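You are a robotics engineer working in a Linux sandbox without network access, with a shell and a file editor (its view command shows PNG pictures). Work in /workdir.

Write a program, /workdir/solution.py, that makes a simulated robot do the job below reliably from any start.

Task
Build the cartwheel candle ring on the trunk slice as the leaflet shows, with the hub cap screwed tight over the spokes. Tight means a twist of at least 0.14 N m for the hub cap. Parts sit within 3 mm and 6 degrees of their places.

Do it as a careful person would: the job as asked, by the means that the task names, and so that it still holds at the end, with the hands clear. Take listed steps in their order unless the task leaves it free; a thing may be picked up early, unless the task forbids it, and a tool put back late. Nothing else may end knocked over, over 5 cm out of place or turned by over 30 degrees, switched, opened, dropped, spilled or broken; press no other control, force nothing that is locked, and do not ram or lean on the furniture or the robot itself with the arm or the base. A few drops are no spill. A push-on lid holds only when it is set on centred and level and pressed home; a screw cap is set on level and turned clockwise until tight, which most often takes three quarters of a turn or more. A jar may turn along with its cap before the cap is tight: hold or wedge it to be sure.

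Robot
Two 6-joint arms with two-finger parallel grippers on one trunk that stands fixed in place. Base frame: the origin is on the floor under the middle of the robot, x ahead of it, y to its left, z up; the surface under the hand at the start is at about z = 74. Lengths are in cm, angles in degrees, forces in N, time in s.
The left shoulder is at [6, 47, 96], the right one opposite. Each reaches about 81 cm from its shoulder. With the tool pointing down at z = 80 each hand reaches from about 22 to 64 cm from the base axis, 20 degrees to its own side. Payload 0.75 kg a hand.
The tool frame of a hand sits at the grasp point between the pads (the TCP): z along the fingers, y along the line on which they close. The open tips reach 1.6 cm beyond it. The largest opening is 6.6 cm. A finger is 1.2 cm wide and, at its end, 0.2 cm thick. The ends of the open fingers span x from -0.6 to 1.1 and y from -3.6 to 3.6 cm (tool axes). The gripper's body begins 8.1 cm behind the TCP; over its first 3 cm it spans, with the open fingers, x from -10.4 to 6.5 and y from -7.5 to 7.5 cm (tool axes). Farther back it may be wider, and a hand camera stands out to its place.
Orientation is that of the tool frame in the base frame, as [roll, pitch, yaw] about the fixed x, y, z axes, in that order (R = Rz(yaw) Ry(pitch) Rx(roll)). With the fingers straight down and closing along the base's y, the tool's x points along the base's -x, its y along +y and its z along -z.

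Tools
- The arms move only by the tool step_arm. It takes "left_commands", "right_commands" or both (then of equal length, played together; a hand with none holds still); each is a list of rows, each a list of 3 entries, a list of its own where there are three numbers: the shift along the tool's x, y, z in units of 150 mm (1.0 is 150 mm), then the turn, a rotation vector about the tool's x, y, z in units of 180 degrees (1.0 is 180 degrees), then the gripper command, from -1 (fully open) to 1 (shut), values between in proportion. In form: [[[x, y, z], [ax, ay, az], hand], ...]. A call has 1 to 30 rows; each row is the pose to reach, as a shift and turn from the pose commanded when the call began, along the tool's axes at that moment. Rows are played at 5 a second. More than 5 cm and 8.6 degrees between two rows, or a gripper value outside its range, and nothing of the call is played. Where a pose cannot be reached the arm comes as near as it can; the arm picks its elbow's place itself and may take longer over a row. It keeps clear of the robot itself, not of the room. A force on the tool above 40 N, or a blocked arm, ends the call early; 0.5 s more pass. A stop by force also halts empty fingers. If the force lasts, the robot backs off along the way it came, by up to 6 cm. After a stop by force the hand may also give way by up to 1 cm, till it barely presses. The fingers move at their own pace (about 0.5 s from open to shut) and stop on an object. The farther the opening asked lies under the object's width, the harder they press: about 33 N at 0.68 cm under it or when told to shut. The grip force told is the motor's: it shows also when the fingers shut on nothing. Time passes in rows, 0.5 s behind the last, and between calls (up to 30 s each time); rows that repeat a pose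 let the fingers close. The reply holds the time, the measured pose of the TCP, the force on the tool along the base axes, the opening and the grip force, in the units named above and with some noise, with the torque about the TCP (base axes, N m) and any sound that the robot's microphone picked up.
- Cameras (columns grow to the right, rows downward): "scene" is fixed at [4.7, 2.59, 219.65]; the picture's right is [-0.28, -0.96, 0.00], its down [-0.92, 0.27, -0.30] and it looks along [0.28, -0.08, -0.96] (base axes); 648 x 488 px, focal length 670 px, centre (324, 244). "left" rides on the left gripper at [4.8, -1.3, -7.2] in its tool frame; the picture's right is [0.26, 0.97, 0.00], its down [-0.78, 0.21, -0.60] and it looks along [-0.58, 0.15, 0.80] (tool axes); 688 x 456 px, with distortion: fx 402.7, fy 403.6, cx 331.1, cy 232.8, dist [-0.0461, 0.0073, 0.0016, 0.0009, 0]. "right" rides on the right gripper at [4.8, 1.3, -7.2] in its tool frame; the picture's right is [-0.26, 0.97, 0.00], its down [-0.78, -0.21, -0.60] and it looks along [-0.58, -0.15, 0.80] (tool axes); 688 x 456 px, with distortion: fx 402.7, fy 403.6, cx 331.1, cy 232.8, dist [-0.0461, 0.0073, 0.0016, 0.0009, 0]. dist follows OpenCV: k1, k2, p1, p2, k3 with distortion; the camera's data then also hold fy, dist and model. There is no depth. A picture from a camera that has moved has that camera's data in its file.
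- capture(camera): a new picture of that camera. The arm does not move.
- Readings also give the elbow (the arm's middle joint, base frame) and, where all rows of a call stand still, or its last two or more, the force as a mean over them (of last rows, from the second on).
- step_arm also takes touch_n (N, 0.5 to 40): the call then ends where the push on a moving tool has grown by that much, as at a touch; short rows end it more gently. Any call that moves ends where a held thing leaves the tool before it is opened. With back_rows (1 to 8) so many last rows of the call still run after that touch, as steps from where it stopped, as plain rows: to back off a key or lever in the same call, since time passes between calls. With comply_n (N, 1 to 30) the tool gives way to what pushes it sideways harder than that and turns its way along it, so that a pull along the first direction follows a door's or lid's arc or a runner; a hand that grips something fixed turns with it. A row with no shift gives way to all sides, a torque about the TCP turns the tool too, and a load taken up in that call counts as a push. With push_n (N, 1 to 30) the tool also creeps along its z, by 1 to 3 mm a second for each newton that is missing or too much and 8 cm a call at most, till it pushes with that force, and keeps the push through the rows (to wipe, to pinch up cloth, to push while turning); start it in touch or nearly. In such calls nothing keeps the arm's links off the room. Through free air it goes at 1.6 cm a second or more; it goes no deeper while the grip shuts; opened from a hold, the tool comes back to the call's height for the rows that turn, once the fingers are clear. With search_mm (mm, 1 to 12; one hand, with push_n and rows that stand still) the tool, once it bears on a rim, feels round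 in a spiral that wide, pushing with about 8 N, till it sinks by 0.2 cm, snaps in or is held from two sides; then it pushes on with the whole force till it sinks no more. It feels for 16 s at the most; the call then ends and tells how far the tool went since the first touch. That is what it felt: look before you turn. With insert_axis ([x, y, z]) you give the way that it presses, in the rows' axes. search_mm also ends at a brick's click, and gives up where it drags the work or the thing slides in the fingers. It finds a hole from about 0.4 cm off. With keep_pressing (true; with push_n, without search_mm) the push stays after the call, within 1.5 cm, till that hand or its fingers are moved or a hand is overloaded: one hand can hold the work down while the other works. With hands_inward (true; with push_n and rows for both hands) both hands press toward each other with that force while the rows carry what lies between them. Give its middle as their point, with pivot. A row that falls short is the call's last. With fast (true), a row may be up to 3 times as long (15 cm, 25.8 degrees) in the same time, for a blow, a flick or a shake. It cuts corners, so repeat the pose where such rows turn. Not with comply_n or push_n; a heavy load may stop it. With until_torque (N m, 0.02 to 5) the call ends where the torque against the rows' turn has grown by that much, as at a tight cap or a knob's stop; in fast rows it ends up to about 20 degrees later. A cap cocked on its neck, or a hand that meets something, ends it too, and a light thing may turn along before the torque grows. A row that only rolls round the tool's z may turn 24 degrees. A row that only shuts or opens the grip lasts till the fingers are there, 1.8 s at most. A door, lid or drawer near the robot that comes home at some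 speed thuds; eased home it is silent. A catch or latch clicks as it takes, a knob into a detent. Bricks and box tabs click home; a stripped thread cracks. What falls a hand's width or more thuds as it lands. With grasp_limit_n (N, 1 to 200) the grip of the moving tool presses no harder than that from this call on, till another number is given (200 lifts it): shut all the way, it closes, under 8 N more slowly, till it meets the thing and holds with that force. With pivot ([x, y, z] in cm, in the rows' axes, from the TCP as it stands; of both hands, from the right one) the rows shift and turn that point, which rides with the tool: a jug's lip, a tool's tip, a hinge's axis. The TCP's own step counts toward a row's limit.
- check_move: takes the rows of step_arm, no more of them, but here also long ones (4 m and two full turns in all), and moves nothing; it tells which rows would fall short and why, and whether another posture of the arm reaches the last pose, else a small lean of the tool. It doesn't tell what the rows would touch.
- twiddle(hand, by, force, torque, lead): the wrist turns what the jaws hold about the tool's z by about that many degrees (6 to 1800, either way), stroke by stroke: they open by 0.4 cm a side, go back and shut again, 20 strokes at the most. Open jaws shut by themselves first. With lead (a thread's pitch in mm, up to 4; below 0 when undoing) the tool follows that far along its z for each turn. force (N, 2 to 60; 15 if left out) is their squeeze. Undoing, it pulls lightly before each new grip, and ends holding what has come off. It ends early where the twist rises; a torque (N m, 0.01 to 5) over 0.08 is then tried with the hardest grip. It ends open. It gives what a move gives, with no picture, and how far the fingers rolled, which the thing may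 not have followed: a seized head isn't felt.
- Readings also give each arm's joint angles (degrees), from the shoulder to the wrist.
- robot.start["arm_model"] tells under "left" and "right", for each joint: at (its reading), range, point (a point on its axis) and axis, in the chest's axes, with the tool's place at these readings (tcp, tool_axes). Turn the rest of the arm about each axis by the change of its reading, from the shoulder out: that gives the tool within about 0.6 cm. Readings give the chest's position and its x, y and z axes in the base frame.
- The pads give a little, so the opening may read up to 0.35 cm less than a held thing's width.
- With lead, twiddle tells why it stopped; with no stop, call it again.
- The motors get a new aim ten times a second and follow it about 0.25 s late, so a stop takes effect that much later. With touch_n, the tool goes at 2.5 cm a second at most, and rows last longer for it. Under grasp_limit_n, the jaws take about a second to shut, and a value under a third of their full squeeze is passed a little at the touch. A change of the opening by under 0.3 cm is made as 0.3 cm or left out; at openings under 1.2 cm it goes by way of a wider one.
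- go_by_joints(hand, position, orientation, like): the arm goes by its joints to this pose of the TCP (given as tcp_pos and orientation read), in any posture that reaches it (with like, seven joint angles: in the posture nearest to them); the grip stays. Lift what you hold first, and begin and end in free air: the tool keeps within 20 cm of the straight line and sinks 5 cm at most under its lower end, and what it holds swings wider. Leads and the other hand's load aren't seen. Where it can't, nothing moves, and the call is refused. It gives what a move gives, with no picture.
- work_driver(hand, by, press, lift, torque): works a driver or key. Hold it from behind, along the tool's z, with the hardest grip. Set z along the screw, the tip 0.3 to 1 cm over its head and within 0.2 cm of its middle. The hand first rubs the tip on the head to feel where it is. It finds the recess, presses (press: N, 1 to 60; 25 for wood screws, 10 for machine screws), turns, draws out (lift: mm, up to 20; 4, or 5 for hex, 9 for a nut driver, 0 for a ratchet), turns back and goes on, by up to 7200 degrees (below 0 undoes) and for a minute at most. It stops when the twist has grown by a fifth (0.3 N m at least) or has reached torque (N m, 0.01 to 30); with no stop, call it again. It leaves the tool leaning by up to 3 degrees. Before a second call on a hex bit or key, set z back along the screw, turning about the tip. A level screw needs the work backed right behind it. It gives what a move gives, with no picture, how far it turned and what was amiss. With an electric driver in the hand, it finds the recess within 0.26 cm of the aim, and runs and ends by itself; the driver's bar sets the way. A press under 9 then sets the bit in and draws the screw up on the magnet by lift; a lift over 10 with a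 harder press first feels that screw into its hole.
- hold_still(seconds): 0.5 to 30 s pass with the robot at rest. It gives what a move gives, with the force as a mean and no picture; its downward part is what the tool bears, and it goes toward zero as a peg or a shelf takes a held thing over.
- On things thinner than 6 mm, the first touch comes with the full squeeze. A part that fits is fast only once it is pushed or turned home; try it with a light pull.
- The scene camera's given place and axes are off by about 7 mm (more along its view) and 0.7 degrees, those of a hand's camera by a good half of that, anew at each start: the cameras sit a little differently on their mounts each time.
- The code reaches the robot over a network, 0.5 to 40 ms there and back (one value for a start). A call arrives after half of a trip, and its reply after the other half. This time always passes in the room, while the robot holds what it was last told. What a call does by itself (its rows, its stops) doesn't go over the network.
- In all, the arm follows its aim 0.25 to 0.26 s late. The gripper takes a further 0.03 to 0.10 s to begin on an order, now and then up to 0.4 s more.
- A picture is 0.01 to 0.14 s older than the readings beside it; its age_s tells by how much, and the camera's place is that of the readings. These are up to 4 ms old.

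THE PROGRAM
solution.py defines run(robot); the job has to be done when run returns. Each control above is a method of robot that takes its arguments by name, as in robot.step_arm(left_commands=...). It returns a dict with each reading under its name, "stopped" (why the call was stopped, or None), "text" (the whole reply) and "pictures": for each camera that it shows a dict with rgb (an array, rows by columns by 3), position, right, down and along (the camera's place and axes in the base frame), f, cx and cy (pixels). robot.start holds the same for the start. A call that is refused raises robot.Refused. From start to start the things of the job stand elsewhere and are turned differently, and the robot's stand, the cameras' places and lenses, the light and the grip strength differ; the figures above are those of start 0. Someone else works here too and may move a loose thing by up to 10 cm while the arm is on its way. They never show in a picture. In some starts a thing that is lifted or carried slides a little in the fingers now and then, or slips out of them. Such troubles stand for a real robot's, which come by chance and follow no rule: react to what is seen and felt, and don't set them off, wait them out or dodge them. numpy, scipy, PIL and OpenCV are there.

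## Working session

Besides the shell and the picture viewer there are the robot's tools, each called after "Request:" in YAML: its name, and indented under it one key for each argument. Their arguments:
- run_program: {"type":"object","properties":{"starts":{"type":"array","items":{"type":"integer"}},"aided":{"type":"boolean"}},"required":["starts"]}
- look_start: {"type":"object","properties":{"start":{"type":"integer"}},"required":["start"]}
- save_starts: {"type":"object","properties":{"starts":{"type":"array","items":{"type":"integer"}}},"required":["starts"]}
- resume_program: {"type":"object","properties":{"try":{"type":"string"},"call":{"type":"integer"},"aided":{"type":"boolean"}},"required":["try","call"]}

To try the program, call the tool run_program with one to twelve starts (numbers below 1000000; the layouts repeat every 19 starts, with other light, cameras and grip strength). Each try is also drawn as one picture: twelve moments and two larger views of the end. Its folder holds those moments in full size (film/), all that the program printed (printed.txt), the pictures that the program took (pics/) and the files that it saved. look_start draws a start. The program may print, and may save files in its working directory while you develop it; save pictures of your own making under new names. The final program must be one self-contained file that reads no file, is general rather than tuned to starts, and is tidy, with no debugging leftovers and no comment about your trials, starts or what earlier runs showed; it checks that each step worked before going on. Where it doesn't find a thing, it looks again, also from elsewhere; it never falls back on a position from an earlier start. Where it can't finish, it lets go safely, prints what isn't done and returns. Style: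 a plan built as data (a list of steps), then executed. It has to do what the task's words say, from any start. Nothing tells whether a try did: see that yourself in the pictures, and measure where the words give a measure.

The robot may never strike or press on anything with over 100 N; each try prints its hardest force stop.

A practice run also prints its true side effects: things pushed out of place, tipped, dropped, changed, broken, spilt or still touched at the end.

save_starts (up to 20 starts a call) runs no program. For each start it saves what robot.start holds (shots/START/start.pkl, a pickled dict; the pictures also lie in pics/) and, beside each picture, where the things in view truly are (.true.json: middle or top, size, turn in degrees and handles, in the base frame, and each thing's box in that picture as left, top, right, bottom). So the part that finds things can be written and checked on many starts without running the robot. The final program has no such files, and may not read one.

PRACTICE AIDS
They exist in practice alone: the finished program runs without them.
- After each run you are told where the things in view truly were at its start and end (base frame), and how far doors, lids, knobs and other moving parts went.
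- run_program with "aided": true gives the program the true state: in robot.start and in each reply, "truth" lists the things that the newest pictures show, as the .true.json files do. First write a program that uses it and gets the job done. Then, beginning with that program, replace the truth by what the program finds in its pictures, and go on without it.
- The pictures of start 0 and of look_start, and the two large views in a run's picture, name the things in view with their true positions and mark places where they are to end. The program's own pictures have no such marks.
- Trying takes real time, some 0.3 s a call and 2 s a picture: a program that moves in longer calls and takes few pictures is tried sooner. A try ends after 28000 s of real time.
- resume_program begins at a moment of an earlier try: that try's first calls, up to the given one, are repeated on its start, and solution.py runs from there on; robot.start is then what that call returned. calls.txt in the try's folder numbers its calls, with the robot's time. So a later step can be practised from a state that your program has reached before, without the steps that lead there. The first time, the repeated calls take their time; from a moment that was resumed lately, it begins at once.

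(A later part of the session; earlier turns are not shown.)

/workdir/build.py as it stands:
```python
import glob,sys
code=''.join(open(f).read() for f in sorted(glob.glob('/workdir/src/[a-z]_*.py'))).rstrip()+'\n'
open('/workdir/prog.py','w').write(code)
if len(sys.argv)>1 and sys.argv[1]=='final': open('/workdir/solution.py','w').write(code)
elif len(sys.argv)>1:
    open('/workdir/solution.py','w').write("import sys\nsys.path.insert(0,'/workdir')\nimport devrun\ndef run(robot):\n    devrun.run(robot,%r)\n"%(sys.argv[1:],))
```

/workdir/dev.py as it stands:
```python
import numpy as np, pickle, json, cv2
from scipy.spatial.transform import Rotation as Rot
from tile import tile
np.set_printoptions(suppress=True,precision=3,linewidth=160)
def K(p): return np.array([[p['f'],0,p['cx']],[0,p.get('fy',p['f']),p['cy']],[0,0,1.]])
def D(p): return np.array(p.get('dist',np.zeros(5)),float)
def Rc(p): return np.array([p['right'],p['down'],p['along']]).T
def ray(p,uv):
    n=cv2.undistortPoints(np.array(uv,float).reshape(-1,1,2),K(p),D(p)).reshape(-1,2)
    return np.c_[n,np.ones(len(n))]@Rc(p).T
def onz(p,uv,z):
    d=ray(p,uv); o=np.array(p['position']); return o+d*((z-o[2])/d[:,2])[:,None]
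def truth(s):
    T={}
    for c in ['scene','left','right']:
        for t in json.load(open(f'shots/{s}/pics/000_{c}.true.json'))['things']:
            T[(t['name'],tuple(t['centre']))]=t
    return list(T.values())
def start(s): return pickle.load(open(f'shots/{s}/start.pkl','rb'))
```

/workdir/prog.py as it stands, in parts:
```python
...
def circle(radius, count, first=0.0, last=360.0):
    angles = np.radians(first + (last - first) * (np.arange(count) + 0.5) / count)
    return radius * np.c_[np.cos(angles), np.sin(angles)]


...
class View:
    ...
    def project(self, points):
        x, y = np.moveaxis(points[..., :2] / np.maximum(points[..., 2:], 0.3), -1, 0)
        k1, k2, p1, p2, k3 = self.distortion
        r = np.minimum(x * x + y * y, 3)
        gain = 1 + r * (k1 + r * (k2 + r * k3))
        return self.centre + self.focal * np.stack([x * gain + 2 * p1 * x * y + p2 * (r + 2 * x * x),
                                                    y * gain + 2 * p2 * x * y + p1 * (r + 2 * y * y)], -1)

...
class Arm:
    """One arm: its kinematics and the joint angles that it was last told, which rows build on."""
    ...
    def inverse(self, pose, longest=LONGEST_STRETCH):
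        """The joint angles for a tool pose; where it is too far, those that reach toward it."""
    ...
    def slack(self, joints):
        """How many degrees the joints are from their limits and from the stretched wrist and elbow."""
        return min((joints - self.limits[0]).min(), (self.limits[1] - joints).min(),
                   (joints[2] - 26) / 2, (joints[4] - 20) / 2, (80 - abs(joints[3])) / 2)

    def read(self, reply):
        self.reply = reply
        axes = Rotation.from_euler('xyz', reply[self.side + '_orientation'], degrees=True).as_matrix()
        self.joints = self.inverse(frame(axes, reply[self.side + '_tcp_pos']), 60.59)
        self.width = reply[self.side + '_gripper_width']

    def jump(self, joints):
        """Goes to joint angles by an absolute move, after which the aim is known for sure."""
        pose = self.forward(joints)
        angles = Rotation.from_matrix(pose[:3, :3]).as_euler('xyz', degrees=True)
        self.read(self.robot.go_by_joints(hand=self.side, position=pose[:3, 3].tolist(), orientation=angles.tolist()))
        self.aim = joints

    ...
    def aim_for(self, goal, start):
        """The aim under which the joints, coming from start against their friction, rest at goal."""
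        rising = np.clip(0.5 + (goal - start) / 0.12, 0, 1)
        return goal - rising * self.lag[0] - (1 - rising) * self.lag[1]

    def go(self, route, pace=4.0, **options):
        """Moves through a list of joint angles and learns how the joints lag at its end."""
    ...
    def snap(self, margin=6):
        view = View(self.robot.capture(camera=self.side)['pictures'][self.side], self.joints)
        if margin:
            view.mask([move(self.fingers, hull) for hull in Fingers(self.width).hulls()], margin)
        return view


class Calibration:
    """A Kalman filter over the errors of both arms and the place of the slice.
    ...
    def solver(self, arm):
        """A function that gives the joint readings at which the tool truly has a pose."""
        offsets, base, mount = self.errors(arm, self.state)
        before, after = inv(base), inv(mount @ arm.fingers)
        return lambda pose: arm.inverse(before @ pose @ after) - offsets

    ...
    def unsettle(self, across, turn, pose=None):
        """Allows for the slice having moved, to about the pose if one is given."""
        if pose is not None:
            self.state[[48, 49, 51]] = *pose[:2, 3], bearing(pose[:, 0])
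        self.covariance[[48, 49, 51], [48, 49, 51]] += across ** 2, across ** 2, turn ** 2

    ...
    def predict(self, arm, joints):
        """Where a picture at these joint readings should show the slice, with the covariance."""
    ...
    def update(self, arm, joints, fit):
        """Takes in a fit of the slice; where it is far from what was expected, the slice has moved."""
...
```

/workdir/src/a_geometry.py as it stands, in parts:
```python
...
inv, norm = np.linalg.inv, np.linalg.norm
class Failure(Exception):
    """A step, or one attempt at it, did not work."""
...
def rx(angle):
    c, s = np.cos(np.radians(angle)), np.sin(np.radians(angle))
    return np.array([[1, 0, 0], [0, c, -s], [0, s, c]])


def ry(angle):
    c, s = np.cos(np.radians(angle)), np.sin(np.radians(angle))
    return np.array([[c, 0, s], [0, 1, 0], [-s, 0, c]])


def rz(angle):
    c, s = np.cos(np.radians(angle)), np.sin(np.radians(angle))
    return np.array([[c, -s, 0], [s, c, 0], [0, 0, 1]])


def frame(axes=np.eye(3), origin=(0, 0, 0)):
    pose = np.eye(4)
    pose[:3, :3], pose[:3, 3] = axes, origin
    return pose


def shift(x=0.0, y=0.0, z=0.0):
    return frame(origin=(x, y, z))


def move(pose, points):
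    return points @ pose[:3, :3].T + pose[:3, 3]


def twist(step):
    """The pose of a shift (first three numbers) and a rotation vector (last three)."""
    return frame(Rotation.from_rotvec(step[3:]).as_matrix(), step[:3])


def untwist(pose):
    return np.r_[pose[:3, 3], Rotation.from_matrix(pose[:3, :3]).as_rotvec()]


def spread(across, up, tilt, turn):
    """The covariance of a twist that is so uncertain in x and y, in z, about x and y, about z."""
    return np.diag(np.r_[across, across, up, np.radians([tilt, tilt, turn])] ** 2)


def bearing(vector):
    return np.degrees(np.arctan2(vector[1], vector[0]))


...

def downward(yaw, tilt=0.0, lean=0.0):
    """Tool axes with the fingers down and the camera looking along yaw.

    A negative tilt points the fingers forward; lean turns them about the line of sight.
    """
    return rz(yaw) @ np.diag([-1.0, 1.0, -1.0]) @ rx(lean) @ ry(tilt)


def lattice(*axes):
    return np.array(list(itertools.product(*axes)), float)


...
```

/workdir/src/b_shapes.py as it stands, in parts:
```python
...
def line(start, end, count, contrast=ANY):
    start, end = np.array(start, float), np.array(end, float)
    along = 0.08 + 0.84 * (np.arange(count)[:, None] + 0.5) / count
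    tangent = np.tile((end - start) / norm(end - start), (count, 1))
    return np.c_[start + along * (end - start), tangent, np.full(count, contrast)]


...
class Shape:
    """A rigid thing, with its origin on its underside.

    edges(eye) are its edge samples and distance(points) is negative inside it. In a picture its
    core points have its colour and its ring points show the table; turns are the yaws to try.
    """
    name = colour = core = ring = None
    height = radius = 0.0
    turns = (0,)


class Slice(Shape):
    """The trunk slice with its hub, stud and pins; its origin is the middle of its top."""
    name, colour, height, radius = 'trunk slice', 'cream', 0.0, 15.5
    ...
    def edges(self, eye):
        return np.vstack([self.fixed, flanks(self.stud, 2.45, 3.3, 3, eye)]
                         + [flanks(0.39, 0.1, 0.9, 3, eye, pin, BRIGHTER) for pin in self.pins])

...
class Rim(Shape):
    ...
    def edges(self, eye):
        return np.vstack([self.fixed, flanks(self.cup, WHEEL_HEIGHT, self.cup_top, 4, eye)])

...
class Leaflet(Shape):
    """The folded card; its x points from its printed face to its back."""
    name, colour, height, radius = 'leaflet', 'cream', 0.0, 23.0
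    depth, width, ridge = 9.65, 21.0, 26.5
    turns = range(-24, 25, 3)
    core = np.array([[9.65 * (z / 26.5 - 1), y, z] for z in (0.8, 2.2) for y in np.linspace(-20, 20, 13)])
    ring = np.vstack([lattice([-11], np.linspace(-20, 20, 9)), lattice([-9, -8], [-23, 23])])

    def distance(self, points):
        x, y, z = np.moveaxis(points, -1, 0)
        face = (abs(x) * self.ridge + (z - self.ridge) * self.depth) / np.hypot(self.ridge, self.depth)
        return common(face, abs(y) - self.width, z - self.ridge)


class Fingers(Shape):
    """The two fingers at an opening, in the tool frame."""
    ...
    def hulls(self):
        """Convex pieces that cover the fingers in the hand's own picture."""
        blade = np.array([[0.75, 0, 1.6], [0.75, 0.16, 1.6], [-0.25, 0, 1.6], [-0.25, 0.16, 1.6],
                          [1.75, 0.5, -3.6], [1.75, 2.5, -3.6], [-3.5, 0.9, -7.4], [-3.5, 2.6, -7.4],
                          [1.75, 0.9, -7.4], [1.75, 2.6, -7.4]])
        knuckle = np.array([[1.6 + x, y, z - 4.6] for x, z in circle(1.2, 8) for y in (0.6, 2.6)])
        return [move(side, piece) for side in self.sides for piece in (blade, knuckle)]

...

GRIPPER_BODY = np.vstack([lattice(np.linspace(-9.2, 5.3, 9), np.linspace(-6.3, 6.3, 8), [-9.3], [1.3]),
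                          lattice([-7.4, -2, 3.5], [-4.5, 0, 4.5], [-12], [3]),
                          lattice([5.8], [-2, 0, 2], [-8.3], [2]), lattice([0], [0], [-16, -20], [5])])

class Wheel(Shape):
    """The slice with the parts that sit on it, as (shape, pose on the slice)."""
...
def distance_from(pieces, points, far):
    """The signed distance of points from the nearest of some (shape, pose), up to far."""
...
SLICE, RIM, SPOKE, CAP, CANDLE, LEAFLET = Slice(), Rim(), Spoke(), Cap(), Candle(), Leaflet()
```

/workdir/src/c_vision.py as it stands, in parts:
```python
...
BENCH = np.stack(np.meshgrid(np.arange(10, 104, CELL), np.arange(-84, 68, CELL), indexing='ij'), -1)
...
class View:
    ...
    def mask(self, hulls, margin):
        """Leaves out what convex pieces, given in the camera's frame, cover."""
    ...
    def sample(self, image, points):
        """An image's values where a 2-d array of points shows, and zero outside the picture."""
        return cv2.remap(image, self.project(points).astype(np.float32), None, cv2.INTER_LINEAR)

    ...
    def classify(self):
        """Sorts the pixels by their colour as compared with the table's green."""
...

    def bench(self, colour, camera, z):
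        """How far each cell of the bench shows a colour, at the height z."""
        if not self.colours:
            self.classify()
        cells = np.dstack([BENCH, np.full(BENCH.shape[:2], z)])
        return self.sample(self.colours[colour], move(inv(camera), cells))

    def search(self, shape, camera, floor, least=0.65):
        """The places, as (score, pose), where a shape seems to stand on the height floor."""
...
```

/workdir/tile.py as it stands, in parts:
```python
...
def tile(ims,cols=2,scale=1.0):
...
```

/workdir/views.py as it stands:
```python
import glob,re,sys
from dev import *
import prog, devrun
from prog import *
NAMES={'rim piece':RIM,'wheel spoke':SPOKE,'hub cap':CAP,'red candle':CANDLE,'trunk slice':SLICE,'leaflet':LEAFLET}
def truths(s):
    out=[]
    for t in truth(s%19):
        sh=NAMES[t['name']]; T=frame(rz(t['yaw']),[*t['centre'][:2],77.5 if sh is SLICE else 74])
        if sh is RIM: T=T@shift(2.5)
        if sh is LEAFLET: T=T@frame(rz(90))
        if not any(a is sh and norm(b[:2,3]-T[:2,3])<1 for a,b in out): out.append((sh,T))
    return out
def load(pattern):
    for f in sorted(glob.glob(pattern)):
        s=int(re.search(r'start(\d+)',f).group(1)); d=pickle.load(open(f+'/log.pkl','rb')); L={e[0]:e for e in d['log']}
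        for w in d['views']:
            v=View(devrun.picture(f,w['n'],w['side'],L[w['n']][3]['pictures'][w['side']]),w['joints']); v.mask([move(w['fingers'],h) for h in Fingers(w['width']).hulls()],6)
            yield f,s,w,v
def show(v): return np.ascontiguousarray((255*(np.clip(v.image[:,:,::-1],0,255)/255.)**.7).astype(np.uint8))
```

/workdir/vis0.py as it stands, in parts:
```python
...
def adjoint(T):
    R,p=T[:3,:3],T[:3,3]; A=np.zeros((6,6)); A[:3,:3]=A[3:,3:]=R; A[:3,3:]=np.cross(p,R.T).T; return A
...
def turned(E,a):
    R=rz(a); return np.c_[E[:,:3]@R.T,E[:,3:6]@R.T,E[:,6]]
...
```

View /workdir/tmp/a.png

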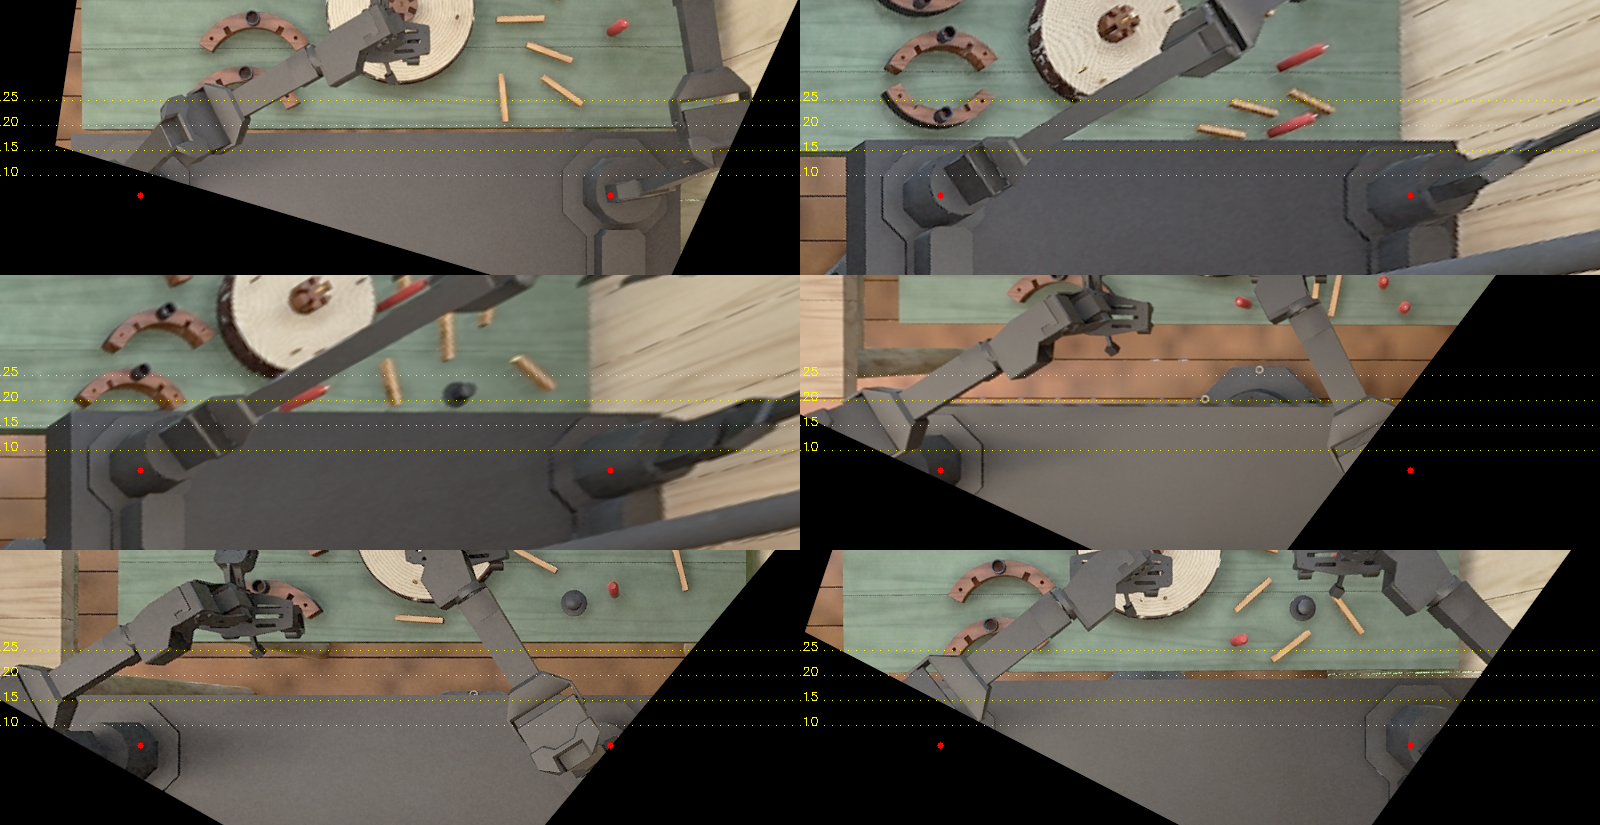

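```bash
cd /workdir
cat > src/e_bench.py <<'E'
# ---------------------------------------------------------------------------- the bench

PLATFORM_FRONT, PLATFORM_TOP = 19.0, 84.0
LEAST_FIT = {RIM: 0.4, SPOKE: 0.4, CAP: 0.22, CANDLE: 0.35}

Load = namedtuple('Load', 'shape pose')


class Thing:
    """A loose part: its shape, its pose, and how well the best picture showed it."""

    def __init__(self, shape, pose, quality=0.0):
        self.shape, self.pose, self.quality = shape, pose, quality

    def outline(self):
        return move(self.pose, self.shape.outline())

    def gap(self, points):
        return distance_from([(self.shape, self.pose)], points, 9).min()


class Bench:
    """What is known of the table and the things on it, and the ways to look and move there."""

    def __init__(self, robot):
        self.robot = robot
        self.arms = {side: Arm(robot, side) for side in ('left', 'right')}
        self.calibration = Calibration()
        self.active = self.load = self.leaflet = None
        self.loose, self.seated = [], {}
        self.extent = np.array([[40.0, -50.0], [60.0, 30.0]])  # Corners of what is known to be table.

    @property
    def table(self):
        return self.wheel[2, 3] - SLICE.thickness

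    @property
    def wheel(self):
        return self.calibration.wheel()

    def hand(self, arm):
        return self.calibration.hand(arm, arm.joints)

    def things(self):
        return self.loose + [self.leaflet] * bool(self.leaflet)

    def obstacles(self):
        pieces = [(shape, self.wheel @ pose) for shape, pose in Wheel(self.seated.values()).pieces]
        return pieces + [(thing.shape, thing.pose) for thing in self.things()]

    # Moving

    def room(self, poses, balls, obstacles, floor=0.0):
        """The least gap between balls that ride with the tool, at some poses, and anything else."""
        points = np.array([move(pose, balls[:, :3]) for pose in poses])
        x, y, z = np.moveaxis(points, -1, 0)
        gaps = [distance_from(obstacles, points, 8), z - self.table - floor, y - self.extent[0, 1] + 9,
                np.maximum(x - PLATFORM_FRONT, z - PLATFORM_TOP)]
        return (np.minimum.reduce(gaps) - balls[:, 3]).min()

    def balls(self, arm):
        balls = Fingers(max(arm.width, arm.opening)).balls()
        if self.load:
            points = move(self.load.pose, self.load.shape.outline())
            balls = np.vstack([balls, np.c_[points, np.full(len(points), 0.3)]])
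        return balls

    def use(self, arm):
        """Makes an arm the working one, with the other out of its way."""
        if self.active not in (None, arm):
            self.park(self.active)
        self.active = arm

    def park(self, arm):
        self.travel(arm, arm.inverse(self.parking(arm)))

    @staticmethod
    def parking(arm):
        return frame(downward(0), (37, 42 * arm.outward, 105))

    def drive(self, arm, route, **options):
        if not arm.go(route, **options):
            raise Failure(f'the {arm.side} arm was stopped: {arm.reply["stopped"]}')

    def travel(self, arm, goal):
        """Goes to joint angles: straight where that is free, else up, over and down."""
        solve, balls, obstacles = self.calibration.solver(arm), self.balls(arm), self.obstacles()
        ends = self.hand(arm), self.calibration.hand(arm, goal)
        lowest = min(end[2, 3] for end in ends)
        for height in lowest + np.array([0, 2, 4, 6, 8, 10, 12, 15, 18, 22, 27]):
            first, last = [solve(shift(z=max(height - end[2, 3], 0)) @ end) for end in ends]
            way = np.linspace(first, last, 3 + int(abs(last - first).max() / 2))
            poses = [self.calibration.hand(arm, joints) for joints in way]
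            if self.room(poses, balls, obstacles, floor=CANDLE.height - 0.5) > 1.2:
                break
        else:
            raise Failure(f'no free way for the {arm.side} arm')
        route = [joints for joints, end in ((first, arm.joints), (last, goal)) if abs(joints - end).max() > 0.5]
        self.drive(arm, route + [goal])
        if abs(arm.joints - goal).max() > 3:
            arm.jump(arm.aim_for(goal, goal))

    def slide(self, arm, goal, pace=1.0, **options):
        """Moves the tool to a pose along a straight line."""
        solve, start = self.calibration.solver(arm), self.hand(arm)
        step = untwist(inv(start) @ goal)
        parts = np.linspace(0, 1, 2 + int(norm(step[:3]) / 2))[1:]
        self.drive(arm, [solve(start @ twist(part * step)) for part in parts], pace=pace, **options)

    def viewpoint(self, arm, target, distance, yaw=None, tilt=10.0, above=11.0):
        """Joint angles at which the camera has a point in clear view, in about the attitude asked."""
        solve, balls, obstacles = self.calibration.solver(arm), self.balls(arm), self.obstacles()
        yaw = bearing(target - arm.shoulder) if yaw is None else yaw
        changes = lattice(np.arange(-180, 180, 15), np.arange(-70, 40, 7), [1, 1.25, 1.55, 1.9])
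        costs = abs(changes[:, 0]) / 25 + abs(changes[:, 1]) / 12 + (changes[:, 2] - 1) * 6
        for turn, tip, farther in changes[np.argsort(costs)]:
            axes = downward(yaw + turn, tilt + tip)
            sight = move(inv(arm.fingers), np.array([0, -0.15, 1]) * distance * farther)
            pose = frame(axes, target - axes @ sight)
            if pose[2, 3] > self.table + above and arm.slack(solve(pose)) > 3 \
                    and self.room([pose], balls, obstacles, floor=CANDLE.height - 1) > 2:
                return solve(pose)
        raise Failure(f'the {arm.side} arm finds no place to look from')

    def look_at(self, arm, target, distance, **attitude):
        self.use(arm)
        self.travel(arm, self.viewpoint(arm, np.array(target, float), distance, **attitude))
        return arm.snap()

    # The slice

    def carried(self, arm):
        return [(self.load.shape, arm.fingers @ self.load.pose)] if self.load else []

    def measure_wheel(self, arm, view):
        """Calibrates on the wheel as a view shows it; tells whether it was there."""
        expected, scope = self.calibration.predict(arm, view.joints)
        for extra in (spread(0.15, 0.05, 0.1, 0.5), spread(1.2, 0.1, 0.2, 4)):
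            fit = view.fit(Wheel(self.seated.values()), expected, 2 * scope + extra, self.carried(arm))
            if fit.score > 0.35 and fit.support > 15:
                self.calibration.update(arm, view.joints, fit)
                return True
        return False

    def find_wheel(self, arm):
        """Searches for the slice, wherever it lies and however it is turned."""
        known = self.wheel[:2, 3] if self.wheel[0, 3] else (46, 0)
        for x, y in (known, (44, 14), (44, -14), (60, 0), (50, 30), (50, -30)):
            view = self.look_at(arm, (x, y, self.table), 42, tilt=5, above=24)
            for _, place in view.search(SLICE, self.calibration.camera(arm, view.joints), self.wheel[2, 3], 0.5)[:1]:
                if self.lock_wheel(arm, self.look_at(arm, place[:3, 3], 34, tilt=5, above=18)):
                    return
        raise Failure('the trunk slice is not to be seen')

    def lock_wheel(self, arm, view):
        camera = self.calibration.camera(arm, view.joints)
        for _, place in view.search(SLICE, camera, self.wheel[2, 3], 0.5)[:1]:
            turns = bearing(self.wheel[:, 0]) + np.arange(-60, 60, 8)
            fit = max((view.fit(Wheel(self.seated.values()), inv(camera) @ place @ frame(rz(turn)),
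                                spread(0.8, 1.2, 2.5, 4), self.carried(arm)) for turn in turns),
                      key=lambda fit: fit.support)
            if fit.score > 0.4:
                self.calibration.unsettle(5, 10, camera @ fit.pose)
                self.calibration.predict(arm, view.joints)
                self.calibration.update(arm, view.joints, fit)
                return True
        return False

    def check_wheel(self, arm):
        if not self.measure_wheel(arm, self.look_at(arm, self.wheel[:3, 3], 26, tilt=0, above=15)):
            self.find_wheel(arm)

    def calibrate(self, arm):
        """Looks at the slice in several attitudes, and measures the fingers against it."""
        fingers = []
        for turn, tilt, distance in ((0, 0, 32), (55, 10, 26), (25, -20, 24), (-20, 20, 26), (-55, -5, 22), (0, -10, 17)):
            self.use(arm)
            target = self.wheel[:3, 3]
            yaw = bearing(target - arm.shoulder) + turn
            self.travel(arm, self.viewpoint(arm, target, distance, yaw, tilt, above=13))
            view = arm.snap(0)
            fingers.append(view.fit(Fingers(arm.width), inv(arm.mount), spread(0.4, 0.45, 0.35, 0.35)))
            arm.fingers = max(fingers, key=lambda fit: fit.support).pose
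            view.mask([move(arm.fingers, hull) for hull in Fingers(arm.width).hulls()], 6)
            if not self.measure_wheel(arm, view):
                self.find_wheel(arm)

    # Loose parts

    def survey(self, arm, spots, turn=0):
        for x, y in spots:
            target = np.array([x, y, self.table])
            view = self.look_at(arm, target, 36, yaw=bearing(target - arm.shoulder) + turn, tilt=12, above=20)
            self.take_stock(arm, view)
            for score, place in view.search(LEAFLET, self.calibration.camera(arm, view.joints), self.table, 0.72)[:1]:
                if not self.leaflet or score > self.leaflet.quality:
                    self.leaflet = Thing(LEAFLET, place, score)

    def take_stock(self, arm, view):
        """Forgets the things whose places a view shows bare, and notes those that it shows."""
        camera = self.calibration.camera(arm, view.joints)
        self.loose = [thing for thing in self.loose
                      if view.share('table', move(inv(camera) @ thing.pose, thing.shape.core)) < 0.45]
        for shape, least in LEAST_FIT.items():
            for score, place in view.search(shape, camera, self.table, 0.8):
                fit = view.fit(shape, inv(camera) @ place, spread(0.35, 0.2, 0.3, 2.5))
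                if fit.score > least:
                    seen = view.share('seen', move(fit.pose, shape.outline()))
                    quality = score * fit.score * seen ** 2 / (20 + norm(fit.pose[:3, 3]))
                    self.note(Thing(shape, levelled(camera @ fit.pose), quality))

    def note(self, thing):
        """Adds a thing, unless it overlaps the slice or one that was seen better."""
        outline = thing.outline()
        rivals = [other for other in self.loose
                  if min(other.gap(outline), thing.gap(other.outline())) < -0.02
                  or norm(other.pose[:2, 3] - thing.pose[:2, 3]) < 1]
        on_slice = norm(outline[:, :2] - self.wheel[:2, 3], axis=1).min() < SLICE.radius - 1.5
        if not on_slice and all(other.quality < thing.quality for other in rivals):
            self.loose = [other for other in self.loose if other not in rivals] + [thing]
            corners = np.vstack([self.extent, outline[:, :2]])
            self.extent = np.array([corners.min(0), corners.max(0)])

    def measure_thing(self, arm, view, thing):
        """Refines a thing's pose from close by; fails if it no longer lies where it was seen."""
        camera = self.calibration.camera(arm, view.joints)
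        fit = view.fit(thing.shape, inv(camera) @ thing.pose, spread(0.3, 0.15, 0.3, 2))
        if fit.score < LEAST_FIT[thing.shape] or view.share('table', move(fit.pose, thing.shape.core)) > 0.2:
            self.loose.remove(thing)
            raise Failure(f'the {thing.shape.name} has been moved')
        thing.pose = levelled(camera @ fit.pose)

    def measure_load(self, arm, view):
        """Measures how the held part sits in the fingers; tells whether that worked."""
        shape, pose = self.load
        pivot = inv(pose) @ shift(*PINCH)
        fits = []
        for slip, tip in ((0.05, 0.7), (0.3, 4), (0.6, 12)):
            scope = np.diag(np.r_[slip, 0.05, slip, np.radians([0.4 * tip, tip, 0.4 * tip])] ** 2)
            fits.append(view.fit(shape, arm.fingers @ pose, adjoint(pivot) @ scope @ adjoint(pivot).T))
        fit = max(fits, key=lambda fit: fit.support)
        if fit.score > LEAST_FIT[shape]:
            self.load = Load(shape, inv(arm.fingers) @ fit.pose)
        return fit.score > LEAST_FIT[shape]


E
python3 - <<'E'
import re
p='/workdir/src/a_geometry.py'; s=open(p).read()
s=s.replace('''def spread(across''','''def adjoint(pose):
    """The matrix that turns a twist in a pose's frame into the same motion in the outer frame."""
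    axes = pose[:3, :3]
    return np.block([[axes, np.cross(pose[:3, 3], axes.T).T], [np.zeros((3, 3)), axes]])


def spread(across''')
s=s.replace('''def downward(''','''def levelled(pose):
    return frame(rz(bearing(pose[:, 0])), pose[:3, 3])


def downward(''')
s=s.replace('''def downward(yaw, tilt=0.0, lean=0.0):
    """Tool axes with the fingers down and the camera looking along yaw.

    A negative tilt points the fingers forward; lean turns them about the line of sight.
    """
    return rz(yaw) @ np.diag([-1.0, 1.0, -1.0]) @ rx(lean) @ ry(tilt)''','''def downward(yaw, tilt=0.0):
    """Tool axes with the camera looking along yaw; a negative tilt points the fingers that way."""
    return rz(yaw) @ np.diag([-1.0, 1.0, -1.0]) @ ry(tilt)''')
open(p,'w').write(s)
p='/workdir/src/b_shapes.py'; s=open(p).read()
s=s.replace('''    height = radius = 0.0
    turns = (0,)
''','''    height = radius = 0.0
    turns = (0,)

    def outline(self):
        return self.edges(np.array([30.0, 0, 30]))[::2, :3]
''')
s=s.replace("'leaflet', 'cream', 0.0, 23.0","'leaflet', 'cream', 0.0, 26.0").replace("9.65, 21.0, 26.5","9.65, 23.0, 26.5")
s=s.replace('''GRIPPER_BODY = np.vstack([lattice(np.linspace(-9.2, 5.3, 9), np.linspace(-6.3, 6.3, 8), [-9.3], [1.3]),''','''PINCH = np.array([0.25, 0, 1.25])
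GRIPPER_BODY = np.vstack([lattice(np.linspace(-9.2, 5.3, 9), np.linspace(-6.3, 6.3, 8), [-9.3], [1.8]),''')
s=s.replace("lattice([5.8], [-2, 0, 2], [-8.3], [2])","lattice([5.8], [-2, 0, 2], [-8.3], [2.3])")
open(p,'w').write(s)
p='/workdir/src/c_vision.py'; s=open(p).read()
s=s.replace('''    def bench(self, colour, camera, z):
        """How far each cell of the bench shows a colour, at the height z."""
        if not self.colours:
            self.classify()
        cells = np.dstack([BENCH, np.full(BENCH.shape[:2], z)])
        return self.sample(self.colours[colour], move(inv(camera), cells))
''','''    def shows(self, colour, points):
        if not self.colours:
            self.classify()
        return self.sample(self.colours[colour], points)

    def share(self, colour, points):
        return self.shows(colour, points[None]).mean()

    def bench(self, colour, camera, z):
        """How far each cell of the bench shows a colour, at the height z."""
        return self.shows(colour, move(inv(camera), np.dstack([BENCH, np.full(BENCH.shape[:2], z)])))
''')
open(p,'w').write(s)
E
cat > stocktest.py <<'E'
from views import *
import itertools,time
class Fake: pass
for f,grp in itertools.groupby(load(sys.argv[1]),key=lambda e:e[0]):
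    b=Bench.__new__(Bench); b.loose=[]; b.seated={}; b.leaflet=None; b.extent=np.array([[40.,-50],[60,30]]); b.calibration=Fake()
    for _,s,w,v in grp:
        b.calibration.camera=lambda a,j:w['camera']; b.calibration.wheel=lambda:w['wheel']
        if w['side']=='right' or True: b.take_stock(None,v)
    T=[t for t in truths(s) if t[0] in LEAST_FIT]; out=[]
    for t in b.loose:
        d=min([norm(p[:2,3]-t.pose[:2,3]) for sh,p in T if sh is t.shape]); out.append('%s%.1f'%(t.shape.name[0].upper() if t.shape is not CAP else 'K',d))
    print(s,len(b.loose),' '.join(sorted(out)),b.extent.ravel().round(0))
E
python3 build.py && python3 stocktest.py 'runs/0[01][09]_start*'
```

```text
17 14 C0.1 C0.5 C0.6 K0.9 R0.9 R0.9 R1.0 S0.5 S0.5 S0.6 S0.6 S0.6 S0.6 S10.0 [ 33. -55.  78.  42.]
104 13 C0.3 C0.3 C0.4 K0.2 R0.4 R0.5 R0.6 S0.2 S0.3 S0.3 S0.3 S0.4 S0.4 [ 33. -65.  73.  36.]
143 13 C0.1 C0.3 C0.3 K0.3 R1.2 R1.4 R1.5 S0.1 S0.1 S0.3 S0.4 S0.5 S0.5 [ 27. -50.  81.  53.]
186 11 C0.0 C0.1 K0.4 R0.0 R0.1 R0.2 S0.3 S0.3 S0.3 S0.3 S0.3 [ 22. -53.  73.  52.]
22 13 C0.4 C0.7 C0.7 K0.7 R0.7 R0.9 R1.1 S0.5 S0.5 S0.5 S0.7 S0.8 S0.8 [ 26. -63.  74.  39.]
225 14 C0.4 C0.5 C0.8 K0.6 R0.3 R0.4 R0.5 S0.3 S0.4 S0.5 S0.5 S0.6 S0.6 S75.3 [ 18. -58.  76.  61.]
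64 14 C0.3 C0.3 C0.6 K0.6 R0.4 R0.5 R0.7 S0.4 S0.4 S0.4 S0.5 S0.5 S0.6 S87.4 [ 18. -52.  73.  60.]
```

```bash
cd /workdir && cat > stock2.py <<'E'
from views import *
ims=[]
for pat in ('runs/009_start17','runs/010_start225','runs/010_start64'):
  for f,s,w,v in load(pat):
    cam=w['camera']; T=[t for t in truths(s) if t[0] is SPOKE]
    for score,place in v.search(SPOKE,cam,w['table'],0.8):
        d=min(norm(p[:2,3]-place[:2,3]) for sh,p in T)
        if d>4:
            fit=v.fit(SPOKE,inv(cam)@place,spread(.35,.2,.3,2.5)); print(s,w['n'],place[:2,3],score,fit.score)
            im=show(v)
            for p in v.project(move(fit.pose,SPOKE.outline())): cv2.circle(im,tuple(map(int,p)),1,(255,0,255),-1)
            ims.append(im)
cv2.imwrite('tmp/a.png',tile(ims,3,.8))
E
python3 stock2.py
```

```text
17 55 [ 33.6 -23.2] 0.8164966106414795 0.44252676524217066
225 22 [18.8 55.6] 0.8618808388710022 0.4383599579459713
225 22 [18.4 53.2] 0.8417167663574219 0.21913187355158284
64 22 [19.2 55.2] 0.8707209229469299 0.4775199391274381
```

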